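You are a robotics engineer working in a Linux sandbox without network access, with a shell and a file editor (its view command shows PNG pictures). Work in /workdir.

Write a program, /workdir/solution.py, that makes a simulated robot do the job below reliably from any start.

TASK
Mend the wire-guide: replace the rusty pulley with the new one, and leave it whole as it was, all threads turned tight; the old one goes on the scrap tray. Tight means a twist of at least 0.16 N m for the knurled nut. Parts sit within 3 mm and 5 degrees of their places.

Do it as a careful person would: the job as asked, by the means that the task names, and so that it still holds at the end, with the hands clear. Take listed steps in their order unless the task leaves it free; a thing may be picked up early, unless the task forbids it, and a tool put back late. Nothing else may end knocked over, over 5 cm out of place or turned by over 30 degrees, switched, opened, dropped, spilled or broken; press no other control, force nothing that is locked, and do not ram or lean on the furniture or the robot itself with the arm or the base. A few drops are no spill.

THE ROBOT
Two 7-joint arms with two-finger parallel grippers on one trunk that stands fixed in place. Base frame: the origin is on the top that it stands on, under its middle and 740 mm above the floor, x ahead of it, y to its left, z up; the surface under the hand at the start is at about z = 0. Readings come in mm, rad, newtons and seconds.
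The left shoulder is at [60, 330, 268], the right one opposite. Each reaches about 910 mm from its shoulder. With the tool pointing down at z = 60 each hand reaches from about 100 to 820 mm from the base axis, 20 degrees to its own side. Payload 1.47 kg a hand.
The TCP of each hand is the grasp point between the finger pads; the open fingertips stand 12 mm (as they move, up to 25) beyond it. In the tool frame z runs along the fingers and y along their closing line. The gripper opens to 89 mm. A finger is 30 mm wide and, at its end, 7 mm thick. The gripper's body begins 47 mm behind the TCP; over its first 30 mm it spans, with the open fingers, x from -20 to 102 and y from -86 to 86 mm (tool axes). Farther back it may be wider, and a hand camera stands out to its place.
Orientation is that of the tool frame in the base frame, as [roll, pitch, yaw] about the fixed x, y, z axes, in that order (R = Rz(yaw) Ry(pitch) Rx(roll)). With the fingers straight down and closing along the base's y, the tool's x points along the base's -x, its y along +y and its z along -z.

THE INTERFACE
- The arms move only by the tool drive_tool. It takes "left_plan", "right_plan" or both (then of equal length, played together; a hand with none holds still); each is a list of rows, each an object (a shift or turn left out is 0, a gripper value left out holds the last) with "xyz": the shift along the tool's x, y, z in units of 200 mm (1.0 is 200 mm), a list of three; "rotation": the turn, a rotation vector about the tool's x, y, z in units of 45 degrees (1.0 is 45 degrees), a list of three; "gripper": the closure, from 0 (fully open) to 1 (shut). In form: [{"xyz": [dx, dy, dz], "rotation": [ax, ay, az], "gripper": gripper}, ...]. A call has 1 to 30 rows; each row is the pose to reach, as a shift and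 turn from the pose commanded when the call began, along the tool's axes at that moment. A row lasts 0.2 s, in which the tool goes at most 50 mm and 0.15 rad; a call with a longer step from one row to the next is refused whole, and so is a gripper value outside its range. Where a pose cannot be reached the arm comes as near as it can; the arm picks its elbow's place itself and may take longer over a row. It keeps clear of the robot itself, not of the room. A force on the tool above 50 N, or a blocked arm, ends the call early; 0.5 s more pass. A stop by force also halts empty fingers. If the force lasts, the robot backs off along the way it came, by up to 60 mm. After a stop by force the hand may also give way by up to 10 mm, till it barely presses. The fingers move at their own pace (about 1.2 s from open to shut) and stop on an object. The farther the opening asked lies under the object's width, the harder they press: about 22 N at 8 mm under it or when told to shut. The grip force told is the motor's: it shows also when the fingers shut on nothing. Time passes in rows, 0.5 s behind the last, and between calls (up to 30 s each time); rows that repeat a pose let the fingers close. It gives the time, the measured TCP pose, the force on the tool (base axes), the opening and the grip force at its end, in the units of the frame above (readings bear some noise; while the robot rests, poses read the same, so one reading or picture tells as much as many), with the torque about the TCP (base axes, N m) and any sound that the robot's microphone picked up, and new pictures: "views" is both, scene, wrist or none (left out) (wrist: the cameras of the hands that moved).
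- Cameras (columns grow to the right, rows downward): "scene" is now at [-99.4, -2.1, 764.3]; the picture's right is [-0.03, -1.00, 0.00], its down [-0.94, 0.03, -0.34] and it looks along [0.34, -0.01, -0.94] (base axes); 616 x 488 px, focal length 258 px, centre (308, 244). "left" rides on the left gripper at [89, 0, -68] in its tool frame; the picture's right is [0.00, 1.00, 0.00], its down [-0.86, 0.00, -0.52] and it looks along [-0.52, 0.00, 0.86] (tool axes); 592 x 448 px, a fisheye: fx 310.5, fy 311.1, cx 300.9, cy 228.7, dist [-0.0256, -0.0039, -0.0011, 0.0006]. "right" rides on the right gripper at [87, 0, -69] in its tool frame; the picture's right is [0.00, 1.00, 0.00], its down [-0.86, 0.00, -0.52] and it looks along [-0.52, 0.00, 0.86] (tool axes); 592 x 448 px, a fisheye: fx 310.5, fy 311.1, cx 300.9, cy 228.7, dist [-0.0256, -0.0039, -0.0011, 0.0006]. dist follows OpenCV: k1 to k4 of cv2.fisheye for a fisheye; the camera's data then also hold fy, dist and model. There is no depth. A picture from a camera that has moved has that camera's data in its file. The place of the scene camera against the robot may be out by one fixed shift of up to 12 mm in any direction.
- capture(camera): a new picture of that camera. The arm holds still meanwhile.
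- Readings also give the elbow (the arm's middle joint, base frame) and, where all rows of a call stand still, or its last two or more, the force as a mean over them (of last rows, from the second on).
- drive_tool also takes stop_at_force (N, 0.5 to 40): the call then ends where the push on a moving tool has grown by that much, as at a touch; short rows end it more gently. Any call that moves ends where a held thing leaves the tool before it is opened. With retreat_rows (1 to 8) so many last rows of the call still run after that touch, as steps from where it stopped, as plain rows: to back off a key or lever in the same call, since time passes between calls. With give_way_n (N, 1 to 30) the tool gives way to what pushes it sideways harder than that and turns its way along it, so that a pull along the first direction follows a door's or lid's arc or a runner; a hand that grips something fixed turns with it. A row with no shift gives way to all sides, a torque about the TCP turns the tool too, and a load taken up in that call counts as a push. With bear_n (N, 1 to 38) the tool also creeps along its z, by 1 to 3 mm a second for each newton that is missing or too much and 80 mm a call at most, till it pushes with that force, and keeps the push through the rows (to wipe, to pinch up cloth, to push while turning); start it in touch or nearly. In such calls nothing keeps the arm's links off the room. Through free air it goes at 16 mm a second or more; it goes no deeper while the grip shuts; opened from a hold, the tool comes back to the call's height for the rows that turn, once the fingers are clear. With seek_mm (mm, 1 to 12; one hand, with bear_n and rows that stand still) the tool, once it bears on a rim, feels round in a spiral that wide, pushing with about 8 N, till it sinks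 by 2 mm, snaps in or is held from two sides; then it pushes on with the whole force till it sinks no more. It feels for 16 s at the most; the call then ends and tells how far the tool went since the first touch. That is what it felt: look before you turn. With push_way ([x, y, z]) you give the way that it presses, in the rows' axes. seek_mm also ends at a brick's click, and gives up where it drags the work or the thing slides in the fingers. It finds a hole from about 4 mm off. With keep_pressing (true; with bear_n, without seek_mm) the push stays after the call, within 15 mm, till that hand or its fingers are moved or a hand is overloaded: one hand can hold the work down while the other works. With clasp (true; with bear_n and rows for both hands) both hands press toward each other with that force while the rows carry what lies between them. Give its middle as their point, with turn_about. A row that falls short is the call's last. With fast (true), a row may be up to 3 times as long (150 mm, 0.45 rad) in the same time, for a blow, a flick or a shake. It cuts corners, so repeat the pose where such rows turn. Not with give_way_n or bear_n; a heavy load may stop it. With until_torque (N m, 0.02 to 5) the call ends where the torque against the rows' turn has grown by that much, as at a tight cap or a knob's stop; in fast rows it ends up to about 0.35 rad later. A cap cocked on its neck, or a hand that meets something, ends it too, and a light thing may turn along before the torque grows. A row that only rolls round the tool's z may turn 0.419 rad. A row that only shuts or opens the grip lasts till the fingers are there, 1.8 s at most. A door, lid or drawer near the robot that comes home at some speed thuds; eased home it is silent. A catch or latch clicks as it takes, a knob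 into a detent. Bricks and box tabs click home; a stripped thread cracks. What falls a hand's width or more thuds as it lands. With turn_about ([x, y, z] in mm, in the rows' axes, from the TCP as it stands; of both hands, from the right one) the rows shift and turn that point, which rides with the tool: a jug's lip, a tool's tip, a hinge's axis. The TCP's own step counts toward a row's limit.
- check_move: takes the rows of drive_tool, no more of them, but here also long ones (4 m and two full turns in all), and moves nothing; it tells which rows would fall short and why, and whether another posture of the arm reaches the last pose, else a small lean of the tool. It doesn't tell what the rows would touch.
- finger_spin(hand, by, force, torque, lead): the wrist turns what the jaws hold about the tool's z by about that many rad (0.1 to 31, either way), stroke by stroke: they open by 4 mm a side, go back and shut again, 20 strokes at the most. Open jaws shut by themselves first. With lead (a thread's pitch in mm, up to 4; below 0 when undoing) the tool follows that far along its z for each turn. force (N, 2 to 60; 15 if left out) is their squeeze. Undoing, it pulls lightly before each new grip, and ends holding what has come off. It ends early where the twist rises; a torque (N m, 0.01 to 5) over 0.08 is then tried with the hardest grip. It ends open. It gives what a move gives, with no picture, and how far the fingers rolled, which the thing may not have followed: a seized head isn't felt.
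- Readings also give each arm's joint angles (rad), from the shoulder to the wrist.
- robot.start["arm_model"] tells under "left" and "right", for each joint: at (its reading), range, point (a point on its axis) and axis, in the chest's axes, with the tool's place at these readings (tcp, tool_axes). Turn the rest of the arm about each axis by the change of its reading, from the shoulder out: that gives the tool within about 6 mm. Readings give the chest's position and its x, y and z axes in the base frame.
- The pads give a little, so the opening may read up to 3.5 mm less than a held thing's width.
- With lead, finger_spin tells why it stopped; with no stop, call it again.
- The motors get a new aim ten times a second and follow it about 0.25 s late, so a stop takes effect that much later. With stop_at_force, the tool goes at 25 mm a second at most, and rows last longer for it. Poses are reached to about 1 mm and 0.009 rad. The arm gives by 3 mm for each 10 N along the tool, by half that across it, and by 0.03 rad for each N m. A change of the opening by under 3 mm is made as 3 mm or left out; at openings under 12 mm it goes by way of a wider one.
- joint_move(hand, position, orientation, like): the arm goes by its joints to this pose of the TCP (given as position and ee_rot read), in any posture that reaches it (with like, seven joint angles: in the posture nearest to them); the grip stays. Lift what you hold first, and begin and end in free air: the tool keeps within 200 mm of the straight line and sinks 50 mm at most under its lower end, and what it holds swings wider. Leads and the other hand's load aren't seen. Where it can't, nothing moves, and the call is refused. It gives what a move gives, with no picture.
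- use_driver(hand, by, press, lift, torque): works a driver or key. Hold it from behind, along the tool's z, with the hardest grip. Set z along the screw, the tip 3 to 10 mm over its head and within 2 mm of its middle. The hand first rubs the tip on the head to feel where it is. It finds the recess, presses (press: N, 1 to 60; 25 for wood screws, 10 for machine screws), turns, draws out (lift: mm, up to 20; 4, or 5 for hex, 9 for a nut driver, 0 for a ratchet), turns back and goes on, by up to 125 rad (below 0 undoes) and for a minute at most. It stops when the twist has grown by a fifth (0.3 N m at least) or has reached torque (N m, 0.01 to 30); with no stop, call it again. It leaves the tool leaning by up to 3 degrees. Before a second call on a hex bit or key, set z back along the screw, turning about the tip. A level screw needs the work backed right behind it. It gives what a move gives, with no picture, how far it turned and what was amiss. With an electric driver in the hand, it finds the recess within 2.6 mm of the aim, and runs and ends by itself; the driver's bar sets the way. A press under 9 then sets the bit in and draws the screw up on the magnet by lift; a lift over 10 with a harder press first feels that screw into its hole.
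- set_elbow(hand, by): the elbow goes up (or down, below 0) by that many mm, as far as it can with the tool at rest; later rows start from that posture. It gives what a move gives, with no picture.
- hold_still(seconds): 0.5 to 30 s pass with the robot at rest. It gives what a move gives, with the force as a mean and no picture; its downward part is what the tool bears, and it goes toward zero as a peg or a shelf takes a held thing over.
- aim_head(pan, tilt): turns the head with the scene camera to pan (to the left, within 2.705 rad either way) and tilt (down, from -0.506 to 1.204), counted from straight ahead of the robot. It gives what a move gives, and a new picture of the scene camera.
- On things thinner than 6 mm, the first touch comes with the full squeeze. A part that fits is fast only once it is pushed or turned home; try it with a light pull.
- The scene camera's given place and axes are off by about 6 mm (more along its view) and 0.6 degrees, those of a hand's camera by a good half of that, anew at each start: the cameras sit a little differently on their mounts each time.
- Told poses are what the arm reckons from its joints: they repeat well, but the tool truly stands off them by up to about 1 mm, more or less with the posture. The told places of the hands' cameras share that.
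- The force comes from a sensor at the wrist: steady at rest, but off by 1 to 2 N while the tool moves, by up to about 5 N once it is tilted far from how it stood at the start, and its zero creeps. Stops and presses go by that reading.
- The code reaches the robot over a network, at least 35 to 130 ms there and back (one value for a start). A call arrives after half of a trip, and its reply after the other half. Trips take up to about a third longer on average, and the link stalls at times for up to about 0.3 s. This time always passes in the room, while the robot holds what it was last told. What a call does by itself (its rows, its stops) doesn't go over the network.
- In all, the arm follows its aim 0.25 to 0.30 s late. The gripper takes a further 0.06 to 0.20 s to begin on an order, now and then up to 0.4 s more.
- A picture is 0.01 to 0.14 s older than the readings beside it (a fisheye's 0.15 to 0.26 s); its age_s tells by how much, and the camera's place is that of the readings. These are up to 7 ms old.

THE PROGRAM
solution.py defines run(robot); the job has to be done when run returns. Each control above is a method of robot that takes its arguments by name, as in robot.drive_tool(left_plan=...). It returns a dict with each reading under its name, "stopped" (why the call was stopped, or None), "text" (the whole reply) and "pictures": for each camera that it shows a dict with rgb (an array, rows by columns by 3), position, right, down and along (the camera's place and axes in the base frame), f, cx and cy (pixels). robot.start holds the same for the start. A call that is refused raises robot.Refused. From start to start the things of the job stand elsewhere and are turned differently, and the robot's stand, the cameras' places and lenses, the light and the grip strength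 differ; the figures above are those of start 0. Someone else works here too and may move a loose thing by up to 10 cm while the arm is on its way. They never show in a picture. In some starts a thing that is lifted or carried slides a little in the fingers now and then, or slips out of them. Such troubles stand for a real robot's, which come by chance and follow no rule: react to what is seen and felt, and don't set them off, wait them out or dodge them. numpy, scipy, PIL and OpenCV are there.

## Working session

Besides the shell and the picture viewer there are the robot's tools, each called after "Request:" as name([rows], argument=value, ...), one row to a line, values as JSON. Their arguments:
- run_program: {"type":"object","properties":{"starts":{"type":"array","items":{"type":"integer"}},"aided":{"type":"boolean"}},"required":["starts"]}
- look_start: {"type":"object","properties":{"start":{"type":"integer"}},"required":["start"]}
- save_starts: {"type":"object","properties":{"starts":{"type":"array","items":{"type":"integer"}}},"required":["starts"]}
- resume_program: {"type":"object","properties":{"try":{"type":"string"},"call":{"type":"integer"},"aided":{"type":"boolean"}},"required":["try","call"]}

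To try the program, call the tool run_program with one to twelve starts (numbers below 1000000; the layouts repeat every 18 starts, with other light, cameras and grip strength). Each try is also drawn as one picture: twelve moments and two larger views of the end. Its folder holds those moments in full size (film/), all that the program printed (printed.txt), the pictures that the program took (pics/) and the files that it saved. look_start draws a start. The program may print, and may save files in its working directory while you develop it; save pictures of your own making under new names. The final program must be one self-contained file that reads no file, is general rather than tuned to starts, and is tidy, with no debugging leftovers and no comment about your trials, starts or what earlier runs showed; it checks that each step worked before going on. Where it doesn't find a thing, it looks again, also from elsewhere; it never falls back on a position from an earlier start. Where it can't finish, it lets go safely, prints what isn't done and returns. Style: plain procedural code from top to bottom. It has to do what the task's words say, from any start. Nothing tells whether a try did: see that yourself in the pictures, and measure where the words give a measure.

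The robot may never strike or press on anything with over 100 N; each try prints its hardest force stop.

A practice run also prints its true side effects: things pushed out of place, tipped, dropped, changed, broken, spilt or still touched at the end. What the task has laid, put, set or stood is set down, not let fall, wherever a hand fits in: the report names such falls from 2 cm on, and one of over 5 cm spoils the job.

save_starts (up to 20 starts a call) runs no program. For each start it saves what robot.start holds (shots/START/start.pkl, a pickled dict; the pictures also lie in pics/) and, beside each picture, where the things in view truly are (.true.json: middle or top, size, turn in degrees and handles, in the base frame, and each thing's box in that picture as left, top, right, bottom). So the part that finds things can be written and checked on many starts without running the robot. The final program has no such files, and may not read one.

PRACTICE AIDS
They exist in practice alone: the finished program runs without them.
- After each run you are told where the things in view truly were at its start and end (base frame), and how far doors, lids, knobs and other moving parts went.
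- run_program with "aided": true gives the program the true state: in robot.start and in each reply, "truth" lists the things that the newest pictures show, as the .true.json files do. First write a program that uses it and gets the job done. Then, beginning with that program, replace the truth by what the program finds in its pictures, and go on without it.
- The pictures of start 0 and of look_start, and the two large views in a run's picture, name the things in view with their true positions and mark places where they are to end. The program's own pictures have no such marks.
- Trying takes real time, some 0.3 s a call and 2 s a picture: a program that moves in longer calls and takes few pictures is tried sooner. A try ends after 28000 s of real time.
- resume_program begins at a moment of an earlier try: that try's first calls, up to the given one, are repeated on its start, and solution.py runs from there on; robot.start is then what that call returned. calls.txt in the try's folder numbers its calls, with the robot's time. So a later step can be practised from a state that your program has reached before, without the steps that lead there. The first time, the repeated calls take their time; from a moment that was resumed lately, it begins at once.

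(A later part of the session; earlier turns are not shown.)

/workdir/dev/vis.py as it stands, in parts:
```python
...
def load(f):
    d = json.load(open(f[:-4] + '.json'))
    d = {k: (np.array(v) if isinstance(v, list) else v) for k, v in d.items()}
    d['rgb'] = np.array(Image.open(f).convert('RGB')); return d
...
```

View /workdir/pics/a.png

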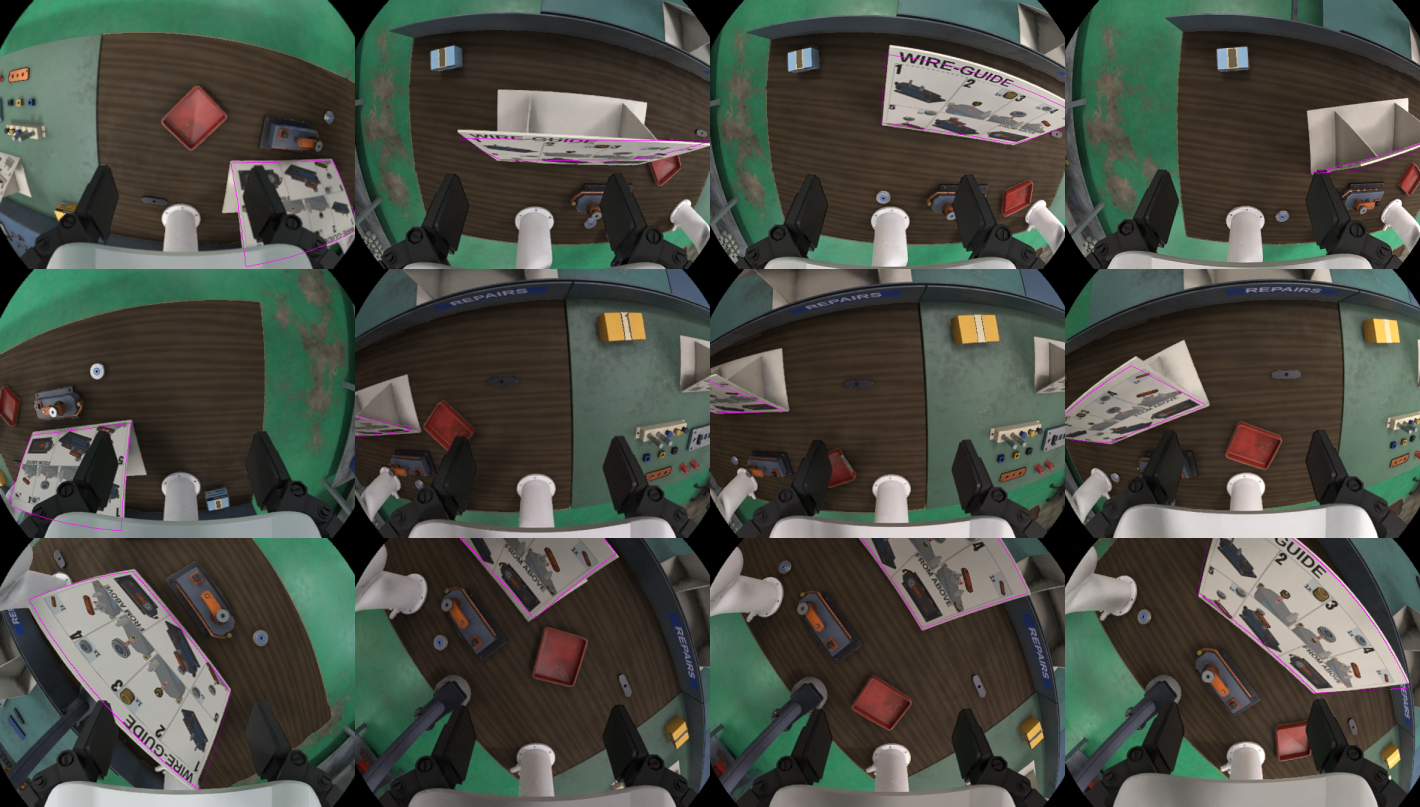

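```bash
cd /workdir && cat dev/p0_head.py && cat dev/p1_vision.py
```

```text
"""Mend the wire-guide: swap its rusty pulley for the new one and tighten the nut again.

Lengths are in mm, angles in rad, places in the base frame. A hand pose is the array
(x, y, z, yaw, lean): yaw is the direction of the hand's camera side, and lean tips the
hand about its closing line (above 0 the camera side rises).
"""
import cv2
import numpy as np
from scipy.optimize import least_squares
from scipy.spatial.transform import Rotation

# The robot.
SIDE = {'left': -1, 'right': 1}
FOOT = {'left': np.array([60., 330.]), 'right': np.array([60., -330.])}
FULL_OPENING = 88.8
HIGH = 390.

# The parts: width between the jaws, height, height of their seat on the axle, key colour.
PARTS = {
    'nut': dict(width=27.6, height=19., seat=82., colour='steel'),
    'bridge': dict(width=22., height=10., seat=72., colour='orange'),
    'rusty pulley': dict(width=42., height=14., seat=58., colour='rust'),
    'new pulley': dict(width=42., height=14., seat=58., colour='blue'),
}
AXLE_TOP = 94.5
HOLE_OFFSET = 26.
PITCH = 1.25
TRAY = (55., 65., 28.)
LEAFLET = dict(half_width=210., depth=193., height=265., run=140.)

# The map of the bench.
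MAP_ORIGIN = np.array([-250., -900.])
MAP_CELL = 3.
MAP_SHAPE = (600, 350)

state = {}


class Trouble(Exception):
    """A step did not work."""


# ---------------------------------------------------------------- geometry and pictures

def wrap(angle):
    return (angle + np.pi) % (2 * np.pi) - np.pi


def heading(angle):
    return np.array([np.cos(angle), np.sin(angle)])


def turned(points, angle):
    c, s = heading(angle)
    return np.asarray(points, float) @ np.array([[c, s], [-s, c]])


def at_height(points, z):
    points = np.asarray(points, float)
    return np.concatenate([points, np.full(points.shape[:-1] + (1,), float(z))], -1)


def square_grid(centre, count, cell):
    steps = np.arange(-count, count + 1) * cell
    return np.dstack(np.meshgrid(steps, steps)) + np.asarray(centre)[:2]


def map_points():
    rows, columns = np.indices(MAP_SHAPE)
    return np.dstack([columns, rows]) * MAP_CELL + MAP_ORIGIN


def project(view, points):
    """Pixels of base-frame points in a fisheye picture."""
    local = (points - view['position']) @ view['axes']
    off_axis = np.maximum(np.hypot(local[..., 0], local[..., 1]), 1e-9)
    angle = np.minimum(np.arctan2(off_axis, local[..., 2]), 1.5)
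    bent = angle * np.polyval(np.r_[view['dist'][::-1], 1.], angle ** 2)
    return view['centre'] + view['focal'] * local[..., :2] * (bent / off_axis)[..., None]


def sample(view, layer, points):
    """The values of a picture-sized layer at a grid of base-frame points."""
    pixels = project(view, points).astype(np.float32)
    return cv2.remap(layer, pixels, None, cv2.INTER_LINEAR)


def remounted(view, mount):
    """The view with its camera shifted and turned by the error of its mount."""
    return dict(view, position=view['position'] + view['axes'] @ mount[:3],
                axes=view['axes'] @ Rotation.from_rotvec(mount[3:]).as_matrix())


def colour_masks(rgb):
    """Sort pixels by colour, measured against the wood so that a colour cast cancels."""
    logs = np.log(cv2.GaussianBlur(rgb.astype(np.float32), (0, 0), 0.9) + 6)
    red, blue, light = logs[..., 0] - logs[..., 1], logs[..., 2] - logs[..., 1], logs[..., 1]
    wood = (0.2, -0.23, 4.5)
    for reach in (0.15, 0.12, 0.1):
        near = np.hypot(red - wood[0], blue - wood[1]) < reach
        if near.mean() > 0.06:
            wood = [np.median(layer[near]) for layer in (red, blue, light)]
    red, blue, light = red - wood[0], blue - wood[1], light - wood[2]
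    masks = dict(
        wood=(np.hypot(red, 0.75 * blue) < 0.1) & (light > -1.),
        green=(red < -0.3) & (blue < 0.35),
        paper=(np.hypot(red + 0.17, blue - 0.2) < 0.1) & (light > -0.05),
        steel=(np.hypot(red + 0.2, blue - 0.24) < 0.14) & (light > -0.7),
        blue=(blue - red > 0.6) & (blue > 0.33),
        orange=(red > 0.15) & (blue < 0.14 - 0.3 * red),
        red=(red > 0.12) & (blue > 0.14 - 0.3 * red),
        rust=(red > -0.08) & (red < 0.5) & (red + blue > 0.08) & (blue > -0.2))
    return {name: mask.astype(np.float32) for name, mask in masks.items()}


def make_view(picture):
    return dict(colour_masks(picture['rgb']),
                image=np.sqrt(picture['rgb'].astype(np.float32) + 10),
                position=np.array(picture['position'], float),
                axes=np.array([picture['right'], picture['down'], picture['along']]).T,
                centre=np.array([picture['cx'], picture['cy']]),
                focal=np.array([picture['f'], picture['fy']]),
                dist=np.array(picture['dist']))


# ---------------------------------------------------------------- finding things

def circle(radius, x=0.):
    """Rows of (x, y, direction of the normal) round a circle."""
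    angles = np.linspace(0, 2 * np.pi, int(40 + 8 * radius), endpoint=False)
    return np.c_[x + radius * np.cos(angles), radius * np.sin(angles), angles]


def polygon(corners):
    """Rows of (x, y, direction of the normal) round a polygon."""
    corners, rows = np.array(corners, float), []
    for start, end in zip(corners, np.roll(corners, -1, 0)):
        points = np.linspace(start, end, int(1.5 * np.linalg.norm(end - start)), endpoint=False)
        rows.append(at_height(points, np.arctan2(end[0] - start[0], start[1] - end[1])))
    return np.vstack(rows)


def rectangle(a, b):
    return polygon([(a, b), (-a, b), (-a, -b), (a, -b)])


def top_face(part):
    """The edges on a part's top face, and points on it that have its key colour."""
    if part == 'nut':
        return np.vstack([circle(13.5), circle(4.3)]), circle(8.8)
    if part == 'bridge':
        rim = polygon([(38, 6), (33, 11), (-33, 11), (-38, 6),
                       (-38, -6), (-33, -11), (33, -11), (38, -6)])
        holes = [circle(4.8, HOLE_OFFSET), circle(4.8, -HOLE_OFFSET)]
        return np.vstack([rim] + holes), rectangle(18, 7)
    rings = np.vstack([circle(20.6), circle(10.9), circle(6.7), circle(4.3)])
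    return rings, circle(8.8 if part == 'new pulley' else 17.5)


def correlate(layer, points, weights, radius, cell):
    """The weighted mean of a layer over a pattern of points, for every place of the pattern."""
    kernel = np.zeros((2 * radius + 1, 2 * radius + 1), np.float32)
    column, row = np.round(points / cell).astype(int).T + radius
    np.add.at(kernel, (row, column), weights / len(points))
    return cv2.matchTemplate(layer, kernel, cv2.TM_CCORR)


def edge_field(view, points, cell):
    """Edge directions (cosine and sine of twice the angle) in a plane, whatever their contrast."""
    middle = points[points.shape[0] // 2, points.shape[1] // 2]
    pixel = max(np.linalg.norm(middle - view['position']) / view['focal'][0] / cell, 1.)
    image = cv2.GaussianBlur(sample(view, view['image'], points), (0, 0), 0.7 * pixel)
    dy, dx = np.gradient(image, axis=(0, 1))
    power = (dx * dx + dy * dy).sum(-1)
    size = 2 * int(round(1.5 * pixel)) + 1
    scale = cv2.dilate(power, np.ones((size, size), np.uint8)) + np.float32(0.03 / pixel ** 2)
    scale = np.sqrt(scale * power) + np.float32(1e-9)
    return (dx * dx - dy * dy).sum(-1) / scale, (2 * dx * dy).sum(-1) / scale


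def best_of(scores, yaws, centre, cell):
    """The highest of a stack of score maps, and its (x, y, yaw)."""
    scores = np.array(scores)
    turn, row, column = np.unravel_index(scores.argmax(), scores.shape)
    place = np.asarray(centre)[:2] + (np.array([column, row]) - scores.shape[1] // 2) * cell
    return float(scores.max()), np.r_[place, yaws[turn]]


def match_part(view, part, centre, top, reach, cell, yaws):
    edges, paint = top_face(part)
    radius = int(np.hypot(*edges[:, :2].T).max() / cell) + 2
    points = at_height(square_grid(centre, int(reach / cell) + radius, cell), top)
    cosine, sine = edge_field(view, points, cell)
    colour = sample(view, view[PARTS[part]['colour']] * beside_leaflet(view), points)
    scores = []
    for yaw in yaws:
        pattern, normals = turned(edges[:, :2], yaw), 2 * (edges[:, 2] + yaw)
        shape = (correlate(cosine, pattern, np.cos(normals), radius, cell)
                 + correlate(sine, pattern, np.sin(normals), radius, cell))
        share = correlate(colour, turned(paint[:, :2], yaw), 1., radius, cell)
        scores.append(shape * np.minimum(2 * share, 1))
    return best_of(scores, yaws, centre, cell)


def find_part(view, part, centre, top, reach, yaw=None):
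    """Score (0 to 1) and (x, y, yaw) of the best match of a part whose top is at that height."""
    rough, fine = [0.], np.zeros(1)
    if part == 'bridge':
        rough = np.arange(0, np.pi, 0.06) if yaw is None else yaw + np.arange(-4, 5) * 0.05
        fine = np.arange(-10, 11) * 0.005
    _, pose = match_part(view, part, centre, top, reach, 1., rough)
    return match_part(view, part, pose, top, 2., 0.15, pose[2] + fine)


def find_tray(views, centre, reach):
    """Score and (x, y, yaw) of the red rectangle that has bare bench round it."""
    cell, (a, b, height) = 3., TRAY
    radius = int(np.hypot(a + 8, b + 8) / cell) + 2
    points = at_height(square_grid(centre, int(reach / cell) + radius, cell), height)
    red = sum(sample(view, view['red'] * beside_leaflet(view), points) for view in views)
    bare = sum(sample(view, view['wood'] + view['green'], points) for view in views)
    vote = (red - bare) / np.maximum(red + bare, 1)
    inside = np.vstack([rectangle(a - inset, b - inset) for inset in (3, 7, 30)])[:, :2]
    outside = np.vstack([rectangle(a + gap, b + gap) for gap in (4, 8)])[:, :2]
    yaws = np.arange(0, np.pi, 0.06)
    scores = [0.65 * correlate(vote, turned(inside, yaw), 1., radius, cell)
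              - 0.35 * correlate(vote, turned(outside, yaw), 1., radius, cell) for yaw in yaws]
    return best_of(scores, yaws, centre, cell)


def find_guide(views):
    """Score and (x, y, yaw) of the axle; the yaw points from it along the bridge."""
    nut, bridge = PARTS['nut'], PARTS['bridge']
    grid = map_points()
    top = bridge['seat'] + bridge['height']
    votes = sum(sample(view, view['orange'] * beside_leaflet(view), at_height(grid, top))
                for view in views)
    votes = cv2.GaussianBlur(votes, (0, 0), 9 / MAP_CELL)
    best = (0., None)
    for _ in range(3):
        peak = grid[np.unravel_index(votes.argmax(), MAP_SHAPE)]
        votes[np.linalg.norm(grid - peak, axis=-1) < 50] = 0
        for view in sorted(views, key=lambda v: np.linalg.norm(v['position'][:2] - peak))[:3]:
            bar_score, bar = find_part(view, 'bridge', peak, top, 30)
            for yaw in (bar[2], bar[2] + np.pi):
                axle = bar[:2] - HOLE_OFFSET * heading(yaw)
                score, pose = find_part(view, 'nut', axle, top + nut['height'], 4)
                if min(score, bar_score) > best[0]:
                    best = (min(score, bar_score), np.r_[pose[:2], wrap(yaw)])
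    return best


def sheet_points(pose, across, up):
    """Points on the leaflet's sheet; its pose is its foot line's middle and the way it leans."""
    across, up = np.broadcast_arrays(across, up)
    flat = turned(np.stack([up * LEAFLET['run'], across * LEAFLET['half_width']], -1), pose[2])
    return np.concatenate([flat + pose[:2], (up * LEAFLET['height'])[..., None]], -1)


def find_leaflet(views):
    """Score and pose of the leaning sheet: paper inside its outline in all views, none outside."""
    def papery(points):
        paper = sum(sample(view, view['paper'], points) for view in views)
        bare = sum(sample(view, view['wood'] + view['green'], points) for view in views)
        return (paper - 2 * bare) / (paper + 2 * bare + 0.5)

    def best_sheet(centre, reach, cell, yaws):
        radius = int(290 / cell)
        grid = square_grid(centre, int(reach / cell) + radius, cell)
        across = np.r_[np.linspace(-0.95, 0.95, 20), -1.05, 1.05]
        scores = 0
        for up, inner, outer in ((-0.04, -0.8, 0), (0.04, 1, -3), (0.35, 1, -3), (0.65, 1, -3),
                                 (0.96, 1, -3), (1.05, -0.8, 0)):
            layer = papery(at_height(grid, up * LEAFLET['height']))
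            weights = np.r_[np.full(20, inner), outer, outer]
            lines = [sheet_points(np.array([0, 0, yaw]), across, up)[:, :2] for yaw in yaws]
            scores = scores + np.array([correlate(layer, line, weights, radius, cell)
                                        for line in lines]) / 6
        return best_of(scores, yaws, centre, cell)

    _, pose = best_sheet((300, 0), 500, 10., np.arange(0, 2 * np.pi, 0.07))
    return best_sheet(pose, 20, 3., pose[2] + np.arange(-5, 6) * 0.015)


def beside_leaflet(view):
    """A mask without the leaflet, whose drawings look like the parts."""
    mask = np.ones_like(view['wood'])
    if state.get('leaflet') is not None:
        across, up = (rectangle(10, 10)[:, :2] / 10).T
        outline = project(view, sheet_points(state['leaflet'], across, 0.52 + 0.48 * up))
        cv2.fillPoly(mask, [outline.round().astype(np.int32)], 0)
    return mask
```

```bash
cd /workdir && cat dev/base.py && cat dev/vis.py && cat dev/t_survey.py && cat dev/mont.py && ls runs dev && tail -40 solution.py
```

```text
import numpy as np, cv2, time, pickle
from scipy.spatial.transform import Rotation as Rot

def down(yaw):
    """Tool straight down, tool x along the base direction yaw."""
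    c, s = np.cos(yaw), np.sin(yaw)
    return np.array([[c, s, 0], [s, -c, 0], [0, 0, -1.0]])

S = {}
def pose(hand):
    r = S['r']
    return np.array(r[hand + '_position']), Rot.from_euler('xyz', r[hand + '_ee_rot']).as_matrix()

def rows_to(p0, R0, p, R, step=40., turn=0.13):
    d = R0.T @ (np.array(p, float) - p0); w = Rot.from_matrix(R0.T @ R).as_rotvec()
    n = max(1, int(np.ceil(max(np.linalg.norm(d) / step, np.linalg.norm(w) / turn))))
    return [{'xyz': list(d * k / n / 200), 'rotation': list(w * k / n / (np.pi / 4))} for k in range(1, n + 1)]

def show(r, hand):
    print('  ', r['t'], r[hand + '_position'], r[hand + '_ee_rot'], 'F', r[hand + '_force'], r[hand + '_moment'], 'w', r[hand + '_gripper_width'], r[hand + '_finger_force'], r[hand+'_joint angles'], r['stopped'])

def move(robot, hand, p, R, grip=None, step=40., **kw):
    while True:
        p0, R0 = pose(hand)
        rows = rows_to(p0, R0, p, R, step)
        more = len(rows) > 30
        rows = rows[:30]
        if grip is not None:
            for q in rows: q['gripper'] = grip
        r = S['r'] = robot.drive_tool(**{hand + '_plan': rows}, **kw)
        show(r, hand)
        if not more or r['stopped']: return r

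def rodr(a, t):
    K = np.array([[0, -a[2], a[1]], [a[2], 0, -a[0]], [-a[1], a[0], 0]])
    return np.eye(3) + np.sin(t) * K + (1 - np.cos(t)) * K @ K

def fk(m, q):
    R, t = np.eye(3), np.array([0, 0, 268.]); P = []; A = []
    for a, p, q0, qi in zip(m['axis'], m['point'], m['at'], q):
        a = np.array(a); a = a / np.linalg.norm(a); p = np.array(p)
        P.append(R @ p + t); A.append(R @ a)
        Q = rodr(a, qi - q0)
        t = t + R @ (p - Q @ p); R = R @ Q
    return R @ np.array(m['tcp']) + t, R @ np.array(m['tool_axes']).T, np.array(P), np.array(A)

def ik(m, p, R, q, fix3=True):
    q = np.array(q, float); lo, hi = np.array(m['range']).T
    for _ in range(100):
        p1, R1, P, A = fk(m, q)
        e = np.r_[(p - p1) / 300, Rot.from_matrix(R @ R1.T).as_rotvec()]
        if np.linalg.norm(e) < 1e-4: break
        J = np.r_[np.cross(A, p1 - P).T / 300, A.T]
        if fix3: J[:, 2] = 0
        dq = J.T @ np.linalg.solve(J @ J.T + 1e-3 * np.eye(6), e)
        q = np.clip(q + dq * min(1, 0.4 / np.abs(dq).max()), lo, hi)
    return q, np.linalg.norm(e)

def wrap(a): return (a + np.pi) % (2 * np.pi) - np.pi
def plain(m, hand, p, R):
    s = 1 if hand == 'right' else -1
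    az = np.arctan2(p[1] + s * 330, p[0] - 60)
    return ik(m, np.array(p, float), R, [s * az, 0, 0, 2, 0, 1.1, s * wrap(az - np.arctan2(R[1, 0], R[0, 0]))])[0]

def jmove(robot, hand, p, R):
    m = pickle.load(open('/workdir/shots/0/start.pkl', 'rb'))['arm_model'][hand] if 'arm_model' not in robot.start else robot.start['arm_model'][hand]
    q = plain(m, hand, p, R); print('like', q.round(3))
    r = S['r'] = robot.joint_move(hand=hand, position=list(map(float, p)), orientation=list(Rot.from_matrix(R).as_euler('xyz')), like=list(q))
    show(r, hand); return r

def grip(robot, hand, w, **kw):
    r = S['r'] = robot.drive_tool(**{hand + '_plan': [{'gripper': float(np.clip(1 - w / 88.8, 0, 1))}]}, **kw)
    show(r, hand); return r

STD = ('t', 'position', 'ee_rot', 'force', 'moment', 'gripper_width', 'finger_force', 'joint angles', 'elbow')
def extra(r):
    print('    >', [l for l in r['text'].split('\n') if l.split(':')[0].replace('left_', '').replace('right_', '') not in STD and not l.startswith(('chest', 'head'))])
def truth(r):
    print('    T', [(t['name'], t['centre'], t['yaw'], t['tilt']) for t in r.get('truth', []) if 'pulley' in t['name'] or 'nut' in t['name']])

def drive(robot, hand, poses, **kw):
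    """poses: list of (p, R, width or None), absolute; tracks the commanded pose."""
    p0, R0 = S.get('cmd') or pose(hand)
    rows = []
    for p, R, w in poses:
        row = {'xyz': list(R0.T @ (np.array(p, float) - p0) / 200), 'rotation': list(Rot.from_matrix(R0.T @ R).as_rotvec() / (np.pi / 4))}
        if w is not None: row['gripper'] = float(np.clip(1 - w / 88.8, 0, 1))
        rows.append(row)
    r = S['r'] = robot.drive_tool(**{hand + '_plan': rows}, **kw)
    S['cmd'] = None if r['stopped'] else (np.array(poses[-1][0], float), poses[-1][1])
    show(r, hand); return r

def go(robot, hand, p, R, w=None, step=40., hold=0, **kw):
    p0, R0 = S.get('cmd') or pose(hand)
    d = np.array(p, float) - p0; v = Rot.from_matrix(R0.T @ R).as_rotvec()
    n = max(1, int(np.ceil(max(np.linalg.norm(d) / step, np.linalg.norm(v) / 0.14))))
    return drive(robot, hand, [(p0 + d * min(k, n) / n, R0 @ Rot.from_rotvec(v * min(k, n) / n).as_matrix(), w) for k in range(1, n + 1 + hold)], **kw)

def roll(robot, hand, by, dz=0., w=None, per=0.4, **kw):
    p0, R0 = S.get('cmd') or pose(hand)
    n = int(np.ceil(abs(by) / per))
    rows = [{'xyz': [0, 0, dz * k / n / 200], 'rotation': [0, 0, by * k / n / (np.pi / 4)]} for k in range(1, n + 1)]
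    if w is not None: rows.append(dict(rows[-1], gripper=float(np.clip(1 - w / 88.8, 0, 1))))
    r = S['r'] = robot.drive_tool(**{hand + '_plan': rows}, **kw)
    S['cmd'] = None if r['stopped'] else (p0 + R0[:, 2] * dz, R0 @ Rot.from_rotvec([0, 0, by]).as_matrix())
    show(r, hand); return r

def show(r, hand):
    print('  ', r['t'], r[hand + '_position'], r[hand + '_ee_rot'], 'F', r[hand + '_force'], r[hand + '_moment'], 'w', r[hand + '_gripper_width'], r[hand + '_finger_force'], (r['stopped'] or '')[:60])
import numpy as np, cv2, json, glob
from PIL import Image
def load(f):
    d = json.load(open(f[:-4] + '.json'))
    d = {k: (np.array(v) if isinstance(v, list) else v) for k, v in d.items()}
    d['rgb'] = np.array(Image.open(f).convert('RGB')); return d
def project(pic, pts):
    c = (np.asarray(pts, float) - pic['position']) @ np.array([pic['right'], pic['down'], pic['along']]).T
    r = np.maximum(np.hypot(c[..., 0], c[..., 1]), 1e-9)
    t = np.arctan2(r, c[..., 2])
    if 'dist' in pic:
        k = pic['dist']; t2 = t * t
        s = t * (1 + t2 * (k[0] + t2 * (k[1] + t2 * (k[2] + t2 * k[3])))) / r
    else:
        s = np.tan(np.minimum(t, 1.5)) / r
    return np.stack([pic['cx'] + pic['f'] * s * c[..., 0], pic['cy'] + pic.get('fy', pic['f']) * s * c[..., 1]], -1)
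def rect(pic, x0, x1, y0, y1, z, ppm):
    X, Y = np.meshgrid(np.arange(x0, x1, 1 / ppm), np.arange(y0, y1, 1 / ppm))
    uv = project(pic, np.stack([X, Y, np.full_like(X, z)], -1)).astype(np.float32)
    return cv2.remap(pic['rgb'], uv[..., 0], uv[..., 1], cv2.INTER_CUBIC)
def grid(im, x0, y0, ppm, step):
    im = im.copy()
    for x in np.arange(np.ceil(x0 / step) * step, x0 + im.shape[1] / ppm, step):
        for y in np.arange(np.ceil(y0 / step) * step, y0 + im.shape[0] / ppm, step):
            cv2.circle(im, (int(round((x - x0) * ppm)), int(round((y - y0) * ppm))), 1, (0, 255, 0), -1)
    return im
def truth(s):
    T = {}
    for t in json.load(open(f'/workdir/shots/{s % 18}/pics/000_scene.true.json'))['things']: T.setdefault(t['name'], t)
    return T
import sys,time; sys.path.insert(0,'dev')
from vis import load, truth, glob, Image
exec(open('dev/p0_head.py').read()+open('dev/p1_vision.py').read())
np.set_printoptions(precision=1,suppress=True,linewidth=200)
ims=[]
for s in [0,1,2,3,4,6,9,12,14,15,16,17]:
    T=truth(s); fs=sorted(glob.glob(f'runs/011_start{s}/pics/*.png'))[4:10]
    state.clear(); t0=time.time()
    V=[make_view(load(f)) for f in fs]
    sc,p=find_leaflet(V); state['leaflet']=p
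    ty=np.radians(T['leaflet']['yaw']+90); tp=np.array(T['leaflet']['centre'][:2])-96.5*heading(ty)
    o=f"{s} leaf {sc:.2f} {turned(p[:2]-tp,-ty)} {np.degrees(wrap(p[2]-ty)):.1f}"
    sc,p=find_guide(V); o+=f" | guide {sc:.2f} {p[:2]-T['knurled nut']['centre'][:2]} {np.degrees(p[2]):.1f}"
    sc,p=find_tray(V,(250,0),650); o+=f" | tray {sc:.2f} {p[:2]-T['scrap tray']['centre'][:2]} {(np.degrees(p[2])-T['scrap tray']['yaw']+90)%180-90:.0f} | new"
    for v in V:
        sc,p=find_part(v,'new pulley',v['position'][:2]*[.5,.8],14,400); o+=f" {sc:.2f}/{np.linalg.norm(p[:2]-T['new pulley']['centre'][:2]):.0f}"
    print(o,f'{time.time()-t0:.0f}s')
    if s in (1,3,12,17):
        for k in (1,4,5):
            im=load(fs[k])['rgb'].copy(); m=beside_leaflet(V[k]); im[cv2.Canny((m*255).astype(np.uint8),50,100)>0]=(255,0,255); im[V[k]['wood']>0]//=2; ims.append(cv2.resize(im,None,fx=.6,fy=.6,interpolation=cv2.INTER_AREA))
Image.fromarray(np.hstack([np.vstack(ims[i*3:i*3+3]) for i in range(4)])).save('pics/a.png')
import sys
from PIL import Image
out, cols, sc = sys.argv[1], int(sys.argv[2]), float(sys.argv[3])
ims=[]
for a in sys.argv[4:]:
    if '@' in a:
        f,b=a.split('@'); im=Image.open(f).convert('RGB').crop(tuple(map(int,b.split(','))))
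    else: im=Image.open(a).convert('RGB')
    ims.append(im.resize((int(im.width*sc),int(im.height*sc)),Image.BICUBIC))
w=max(i.width for i in ims); h=max(i.height for i in ims)
M=Image.new('RGB',(w*cols,h*((len(ims)+cols-1)//cols)))
for k,i in enumerate(ims): M.paste(i,(w*(k%cols),h*(k//cols)))
M.save(out)
dev:
base.py
mont.py
p0_head.py
p1_vision.py
t_survey.py
vis.py

runs:
002_start1
003_start0
004_start0
005_start0
006_start0
007_start0
008_start0
009_start0
010_start0
011_start0
011_start1
011_start12
011_start14
011_start15
011_start16
011_start17
011_start2
011_start3
011_start4
011_start6
011_start9
def go(robot, hand, p, R, w=None, step=40., hold=0, **kw):
    p0, R0 = S.get('cmd') or pose(hand)
    d = np.array(p, float) - p0; v = Rot.from_matrix(R0.T @ R).as_rotvec()
    n = max(1, int(np.ceil(max(np.linalg.norm(d) / step, np.linalg.norm(v) / 0.14))))
    return drive(robot, hand, [(p0 + d * min(k, n) / n, R0 @ Rot.from_rotvec(v * min(k, n) / n).as_matrix(), w) for k in range(1, n + 1 + hold)], **kw)

def roll(robot, hand, by, dz=0., w=None, per=0.4, **kw):
    p0, R0 = S.get('cmd') or pose(hand)
    n = int(np.ceil(abs(by) / per))
    rows = [{'xyz': [0, 0, dz * k / n / 200], 'rotation': [0, 0, by * k / n / (np.pi / 4)]} for k in range(1, n + 1)]
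    if w is not None: rows.append(dict(rows[-1], gripper=float(np.clip(1 - w / 88.8, 0, 1))))
    r = S['r'] = robot.drive_tool(**{hand + '_plan': rows}, **kw)
    S['cmd'] = None if r['stopped'] else (p0 + R0[:, 2] * dz, R0 @ Rot.from_rotvec([0, 0, by]).as_matrix())
    show(r, hand); return r

def show(r, hand):
    print('  ', r['t'], r[hand + '_position'], r[hand + '_ee_rot'], 'F', r[hand + '_force'], r[hand + '_moment'], 'w', r[hand + '_gripper_width'], r[hand + '_finger_force'], (r['stopped'] or '')[:60])
def run(robot):
    S['r'] = robot.start
    T = {t['name']: t for t in robot.start['truth']}
    for h in ('left', 'right'):
        p, R = pose(h); move(robot, h, [p[0], p[1], 390], R)
    def high(h, az, tilt=0.26, rad=360):
        s = 1 if h == 'right' else -1
        a = s * np.radians(az)
        jmove(robot, h, [60 + rad * np.cos(a), -s * 330 + rad * np.sin(a), 390], down(a) @ Rot.from_euler('y', tilt).as_matrix())
    high('left', -80); high('right', -80)
    robot.aim_head(pan=0, tilt=1.1)
    for h in ('left', 'right'):
        robot.capture(camera=h)
        for az in (-5, 55):
            high(h, az); robot.capture(camera=h)
        high(h, -80)
    c = np.array(T['knurled nut']['centre'])
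    h = 'right' if c[1] > -50 else 'left'; s = 1 if h == 'right' else -1
    a = np.arctan2(c[1] + s * 330, c[0] - 60)
    jmove(robot, h, [c[0], c[1], 390], down(a))
    move(robot, h, [c[0], c[1], 220], down(a), views='wrist')
    for d in (0, -0.8, 0.8):
        move(robot, h, [c[0], c[1], 140], down(a + d), views='wrist')
```

View /workdir/start0/pics/000_scene.png

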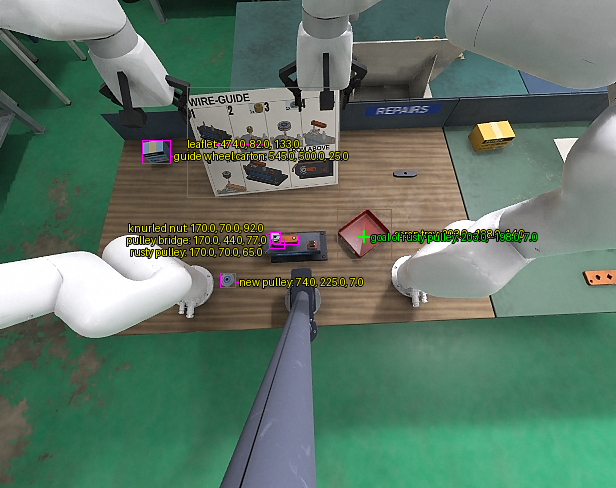

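```bash
cd /workdir && ls runs/007_start0/pics | head -80 | tr '\n' ' '; python3 dev/mont.py pics/a.png 3 0.8 runs/007_start0/pics/{089,102,105,111,118,121,127}_right.png $(ls runs/011_start0/pics/*.png | tail -2); cat shots/0/pics/000_scene.true.json | python3 -c "
import json,sys
d=json.load(sys.stdin)
for t in d['things']: print({k:v for k,v in t.items() if k!='box'})"; nproc
```

```text
037_right.json 037_right.png 089_right.json 089_right.png 094_right.json 094_right.png 098_right.json 098_right.png 102_right.json 102_right.png 105_right.json 105_right.png 108_right.json 108_right.png 111_right.json 111_right.png 118_right.json 118_right.png 121_right.json 121_right.png 124_right.json 124_right.png 127_right.json 127_right.png {'name': 'new pulley', 'centre': [74.0, 225.0, 7.0], 'size': [42.0, 42.0, 14.0], 'yaw': 178.0, 'tilt': 0, 'foot_top_z': [0.0, 14.0]}
{'name': 'pulley bridge', 'centre': [170.0, 44.0, 77.0], 'size': [76.0, 22.0, 10.0], 'yaw': -90.0, 'tilt': 0, 'foot_top_z': [72.0, 82.0]}
{'name': 'knurled nut', 'centre': [170.0, 70.0, 92.0], 'size': [28.0, 28.0, 19.0], 'yaw': -90.0, 'tilt': 0, 'foot_top_z': [82.0, 101.0]}
{'name': 'rusty pulley', 'centre': [170.0, 70.0, 65.0], 'size': [42.0, 42.0, 14.0], 'yaw': -90.0, 'tilt': 0, 'foot_top_z': [58.0, 72.0]}
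{'name': 'scrap tray', 'centre': [203.0, -198.0, 14.0], 'size': [110.0, 130.0, 28.0], 'yaw': -145.0, 'tilt': 0, 'foot_top_z': [0.0, 28.0]}
{'name': 'leaflet', 'centre': [474.0, 82.0, 133.0], 'size': [420.0, 193.0, 265.0], 'yaw': -86.0, 'tilt': 0, 'foot_top_z': [0.0, 265.0]}
{'name': 'guide wheel carton', 'centre': [545.0, 500.0, 25.0], 'size': [70.0, 50.0, 50.0], 'yaw': -82.0, 'tilt': 0, 'foot_top_z': [0.0, 50.0]}
2
```

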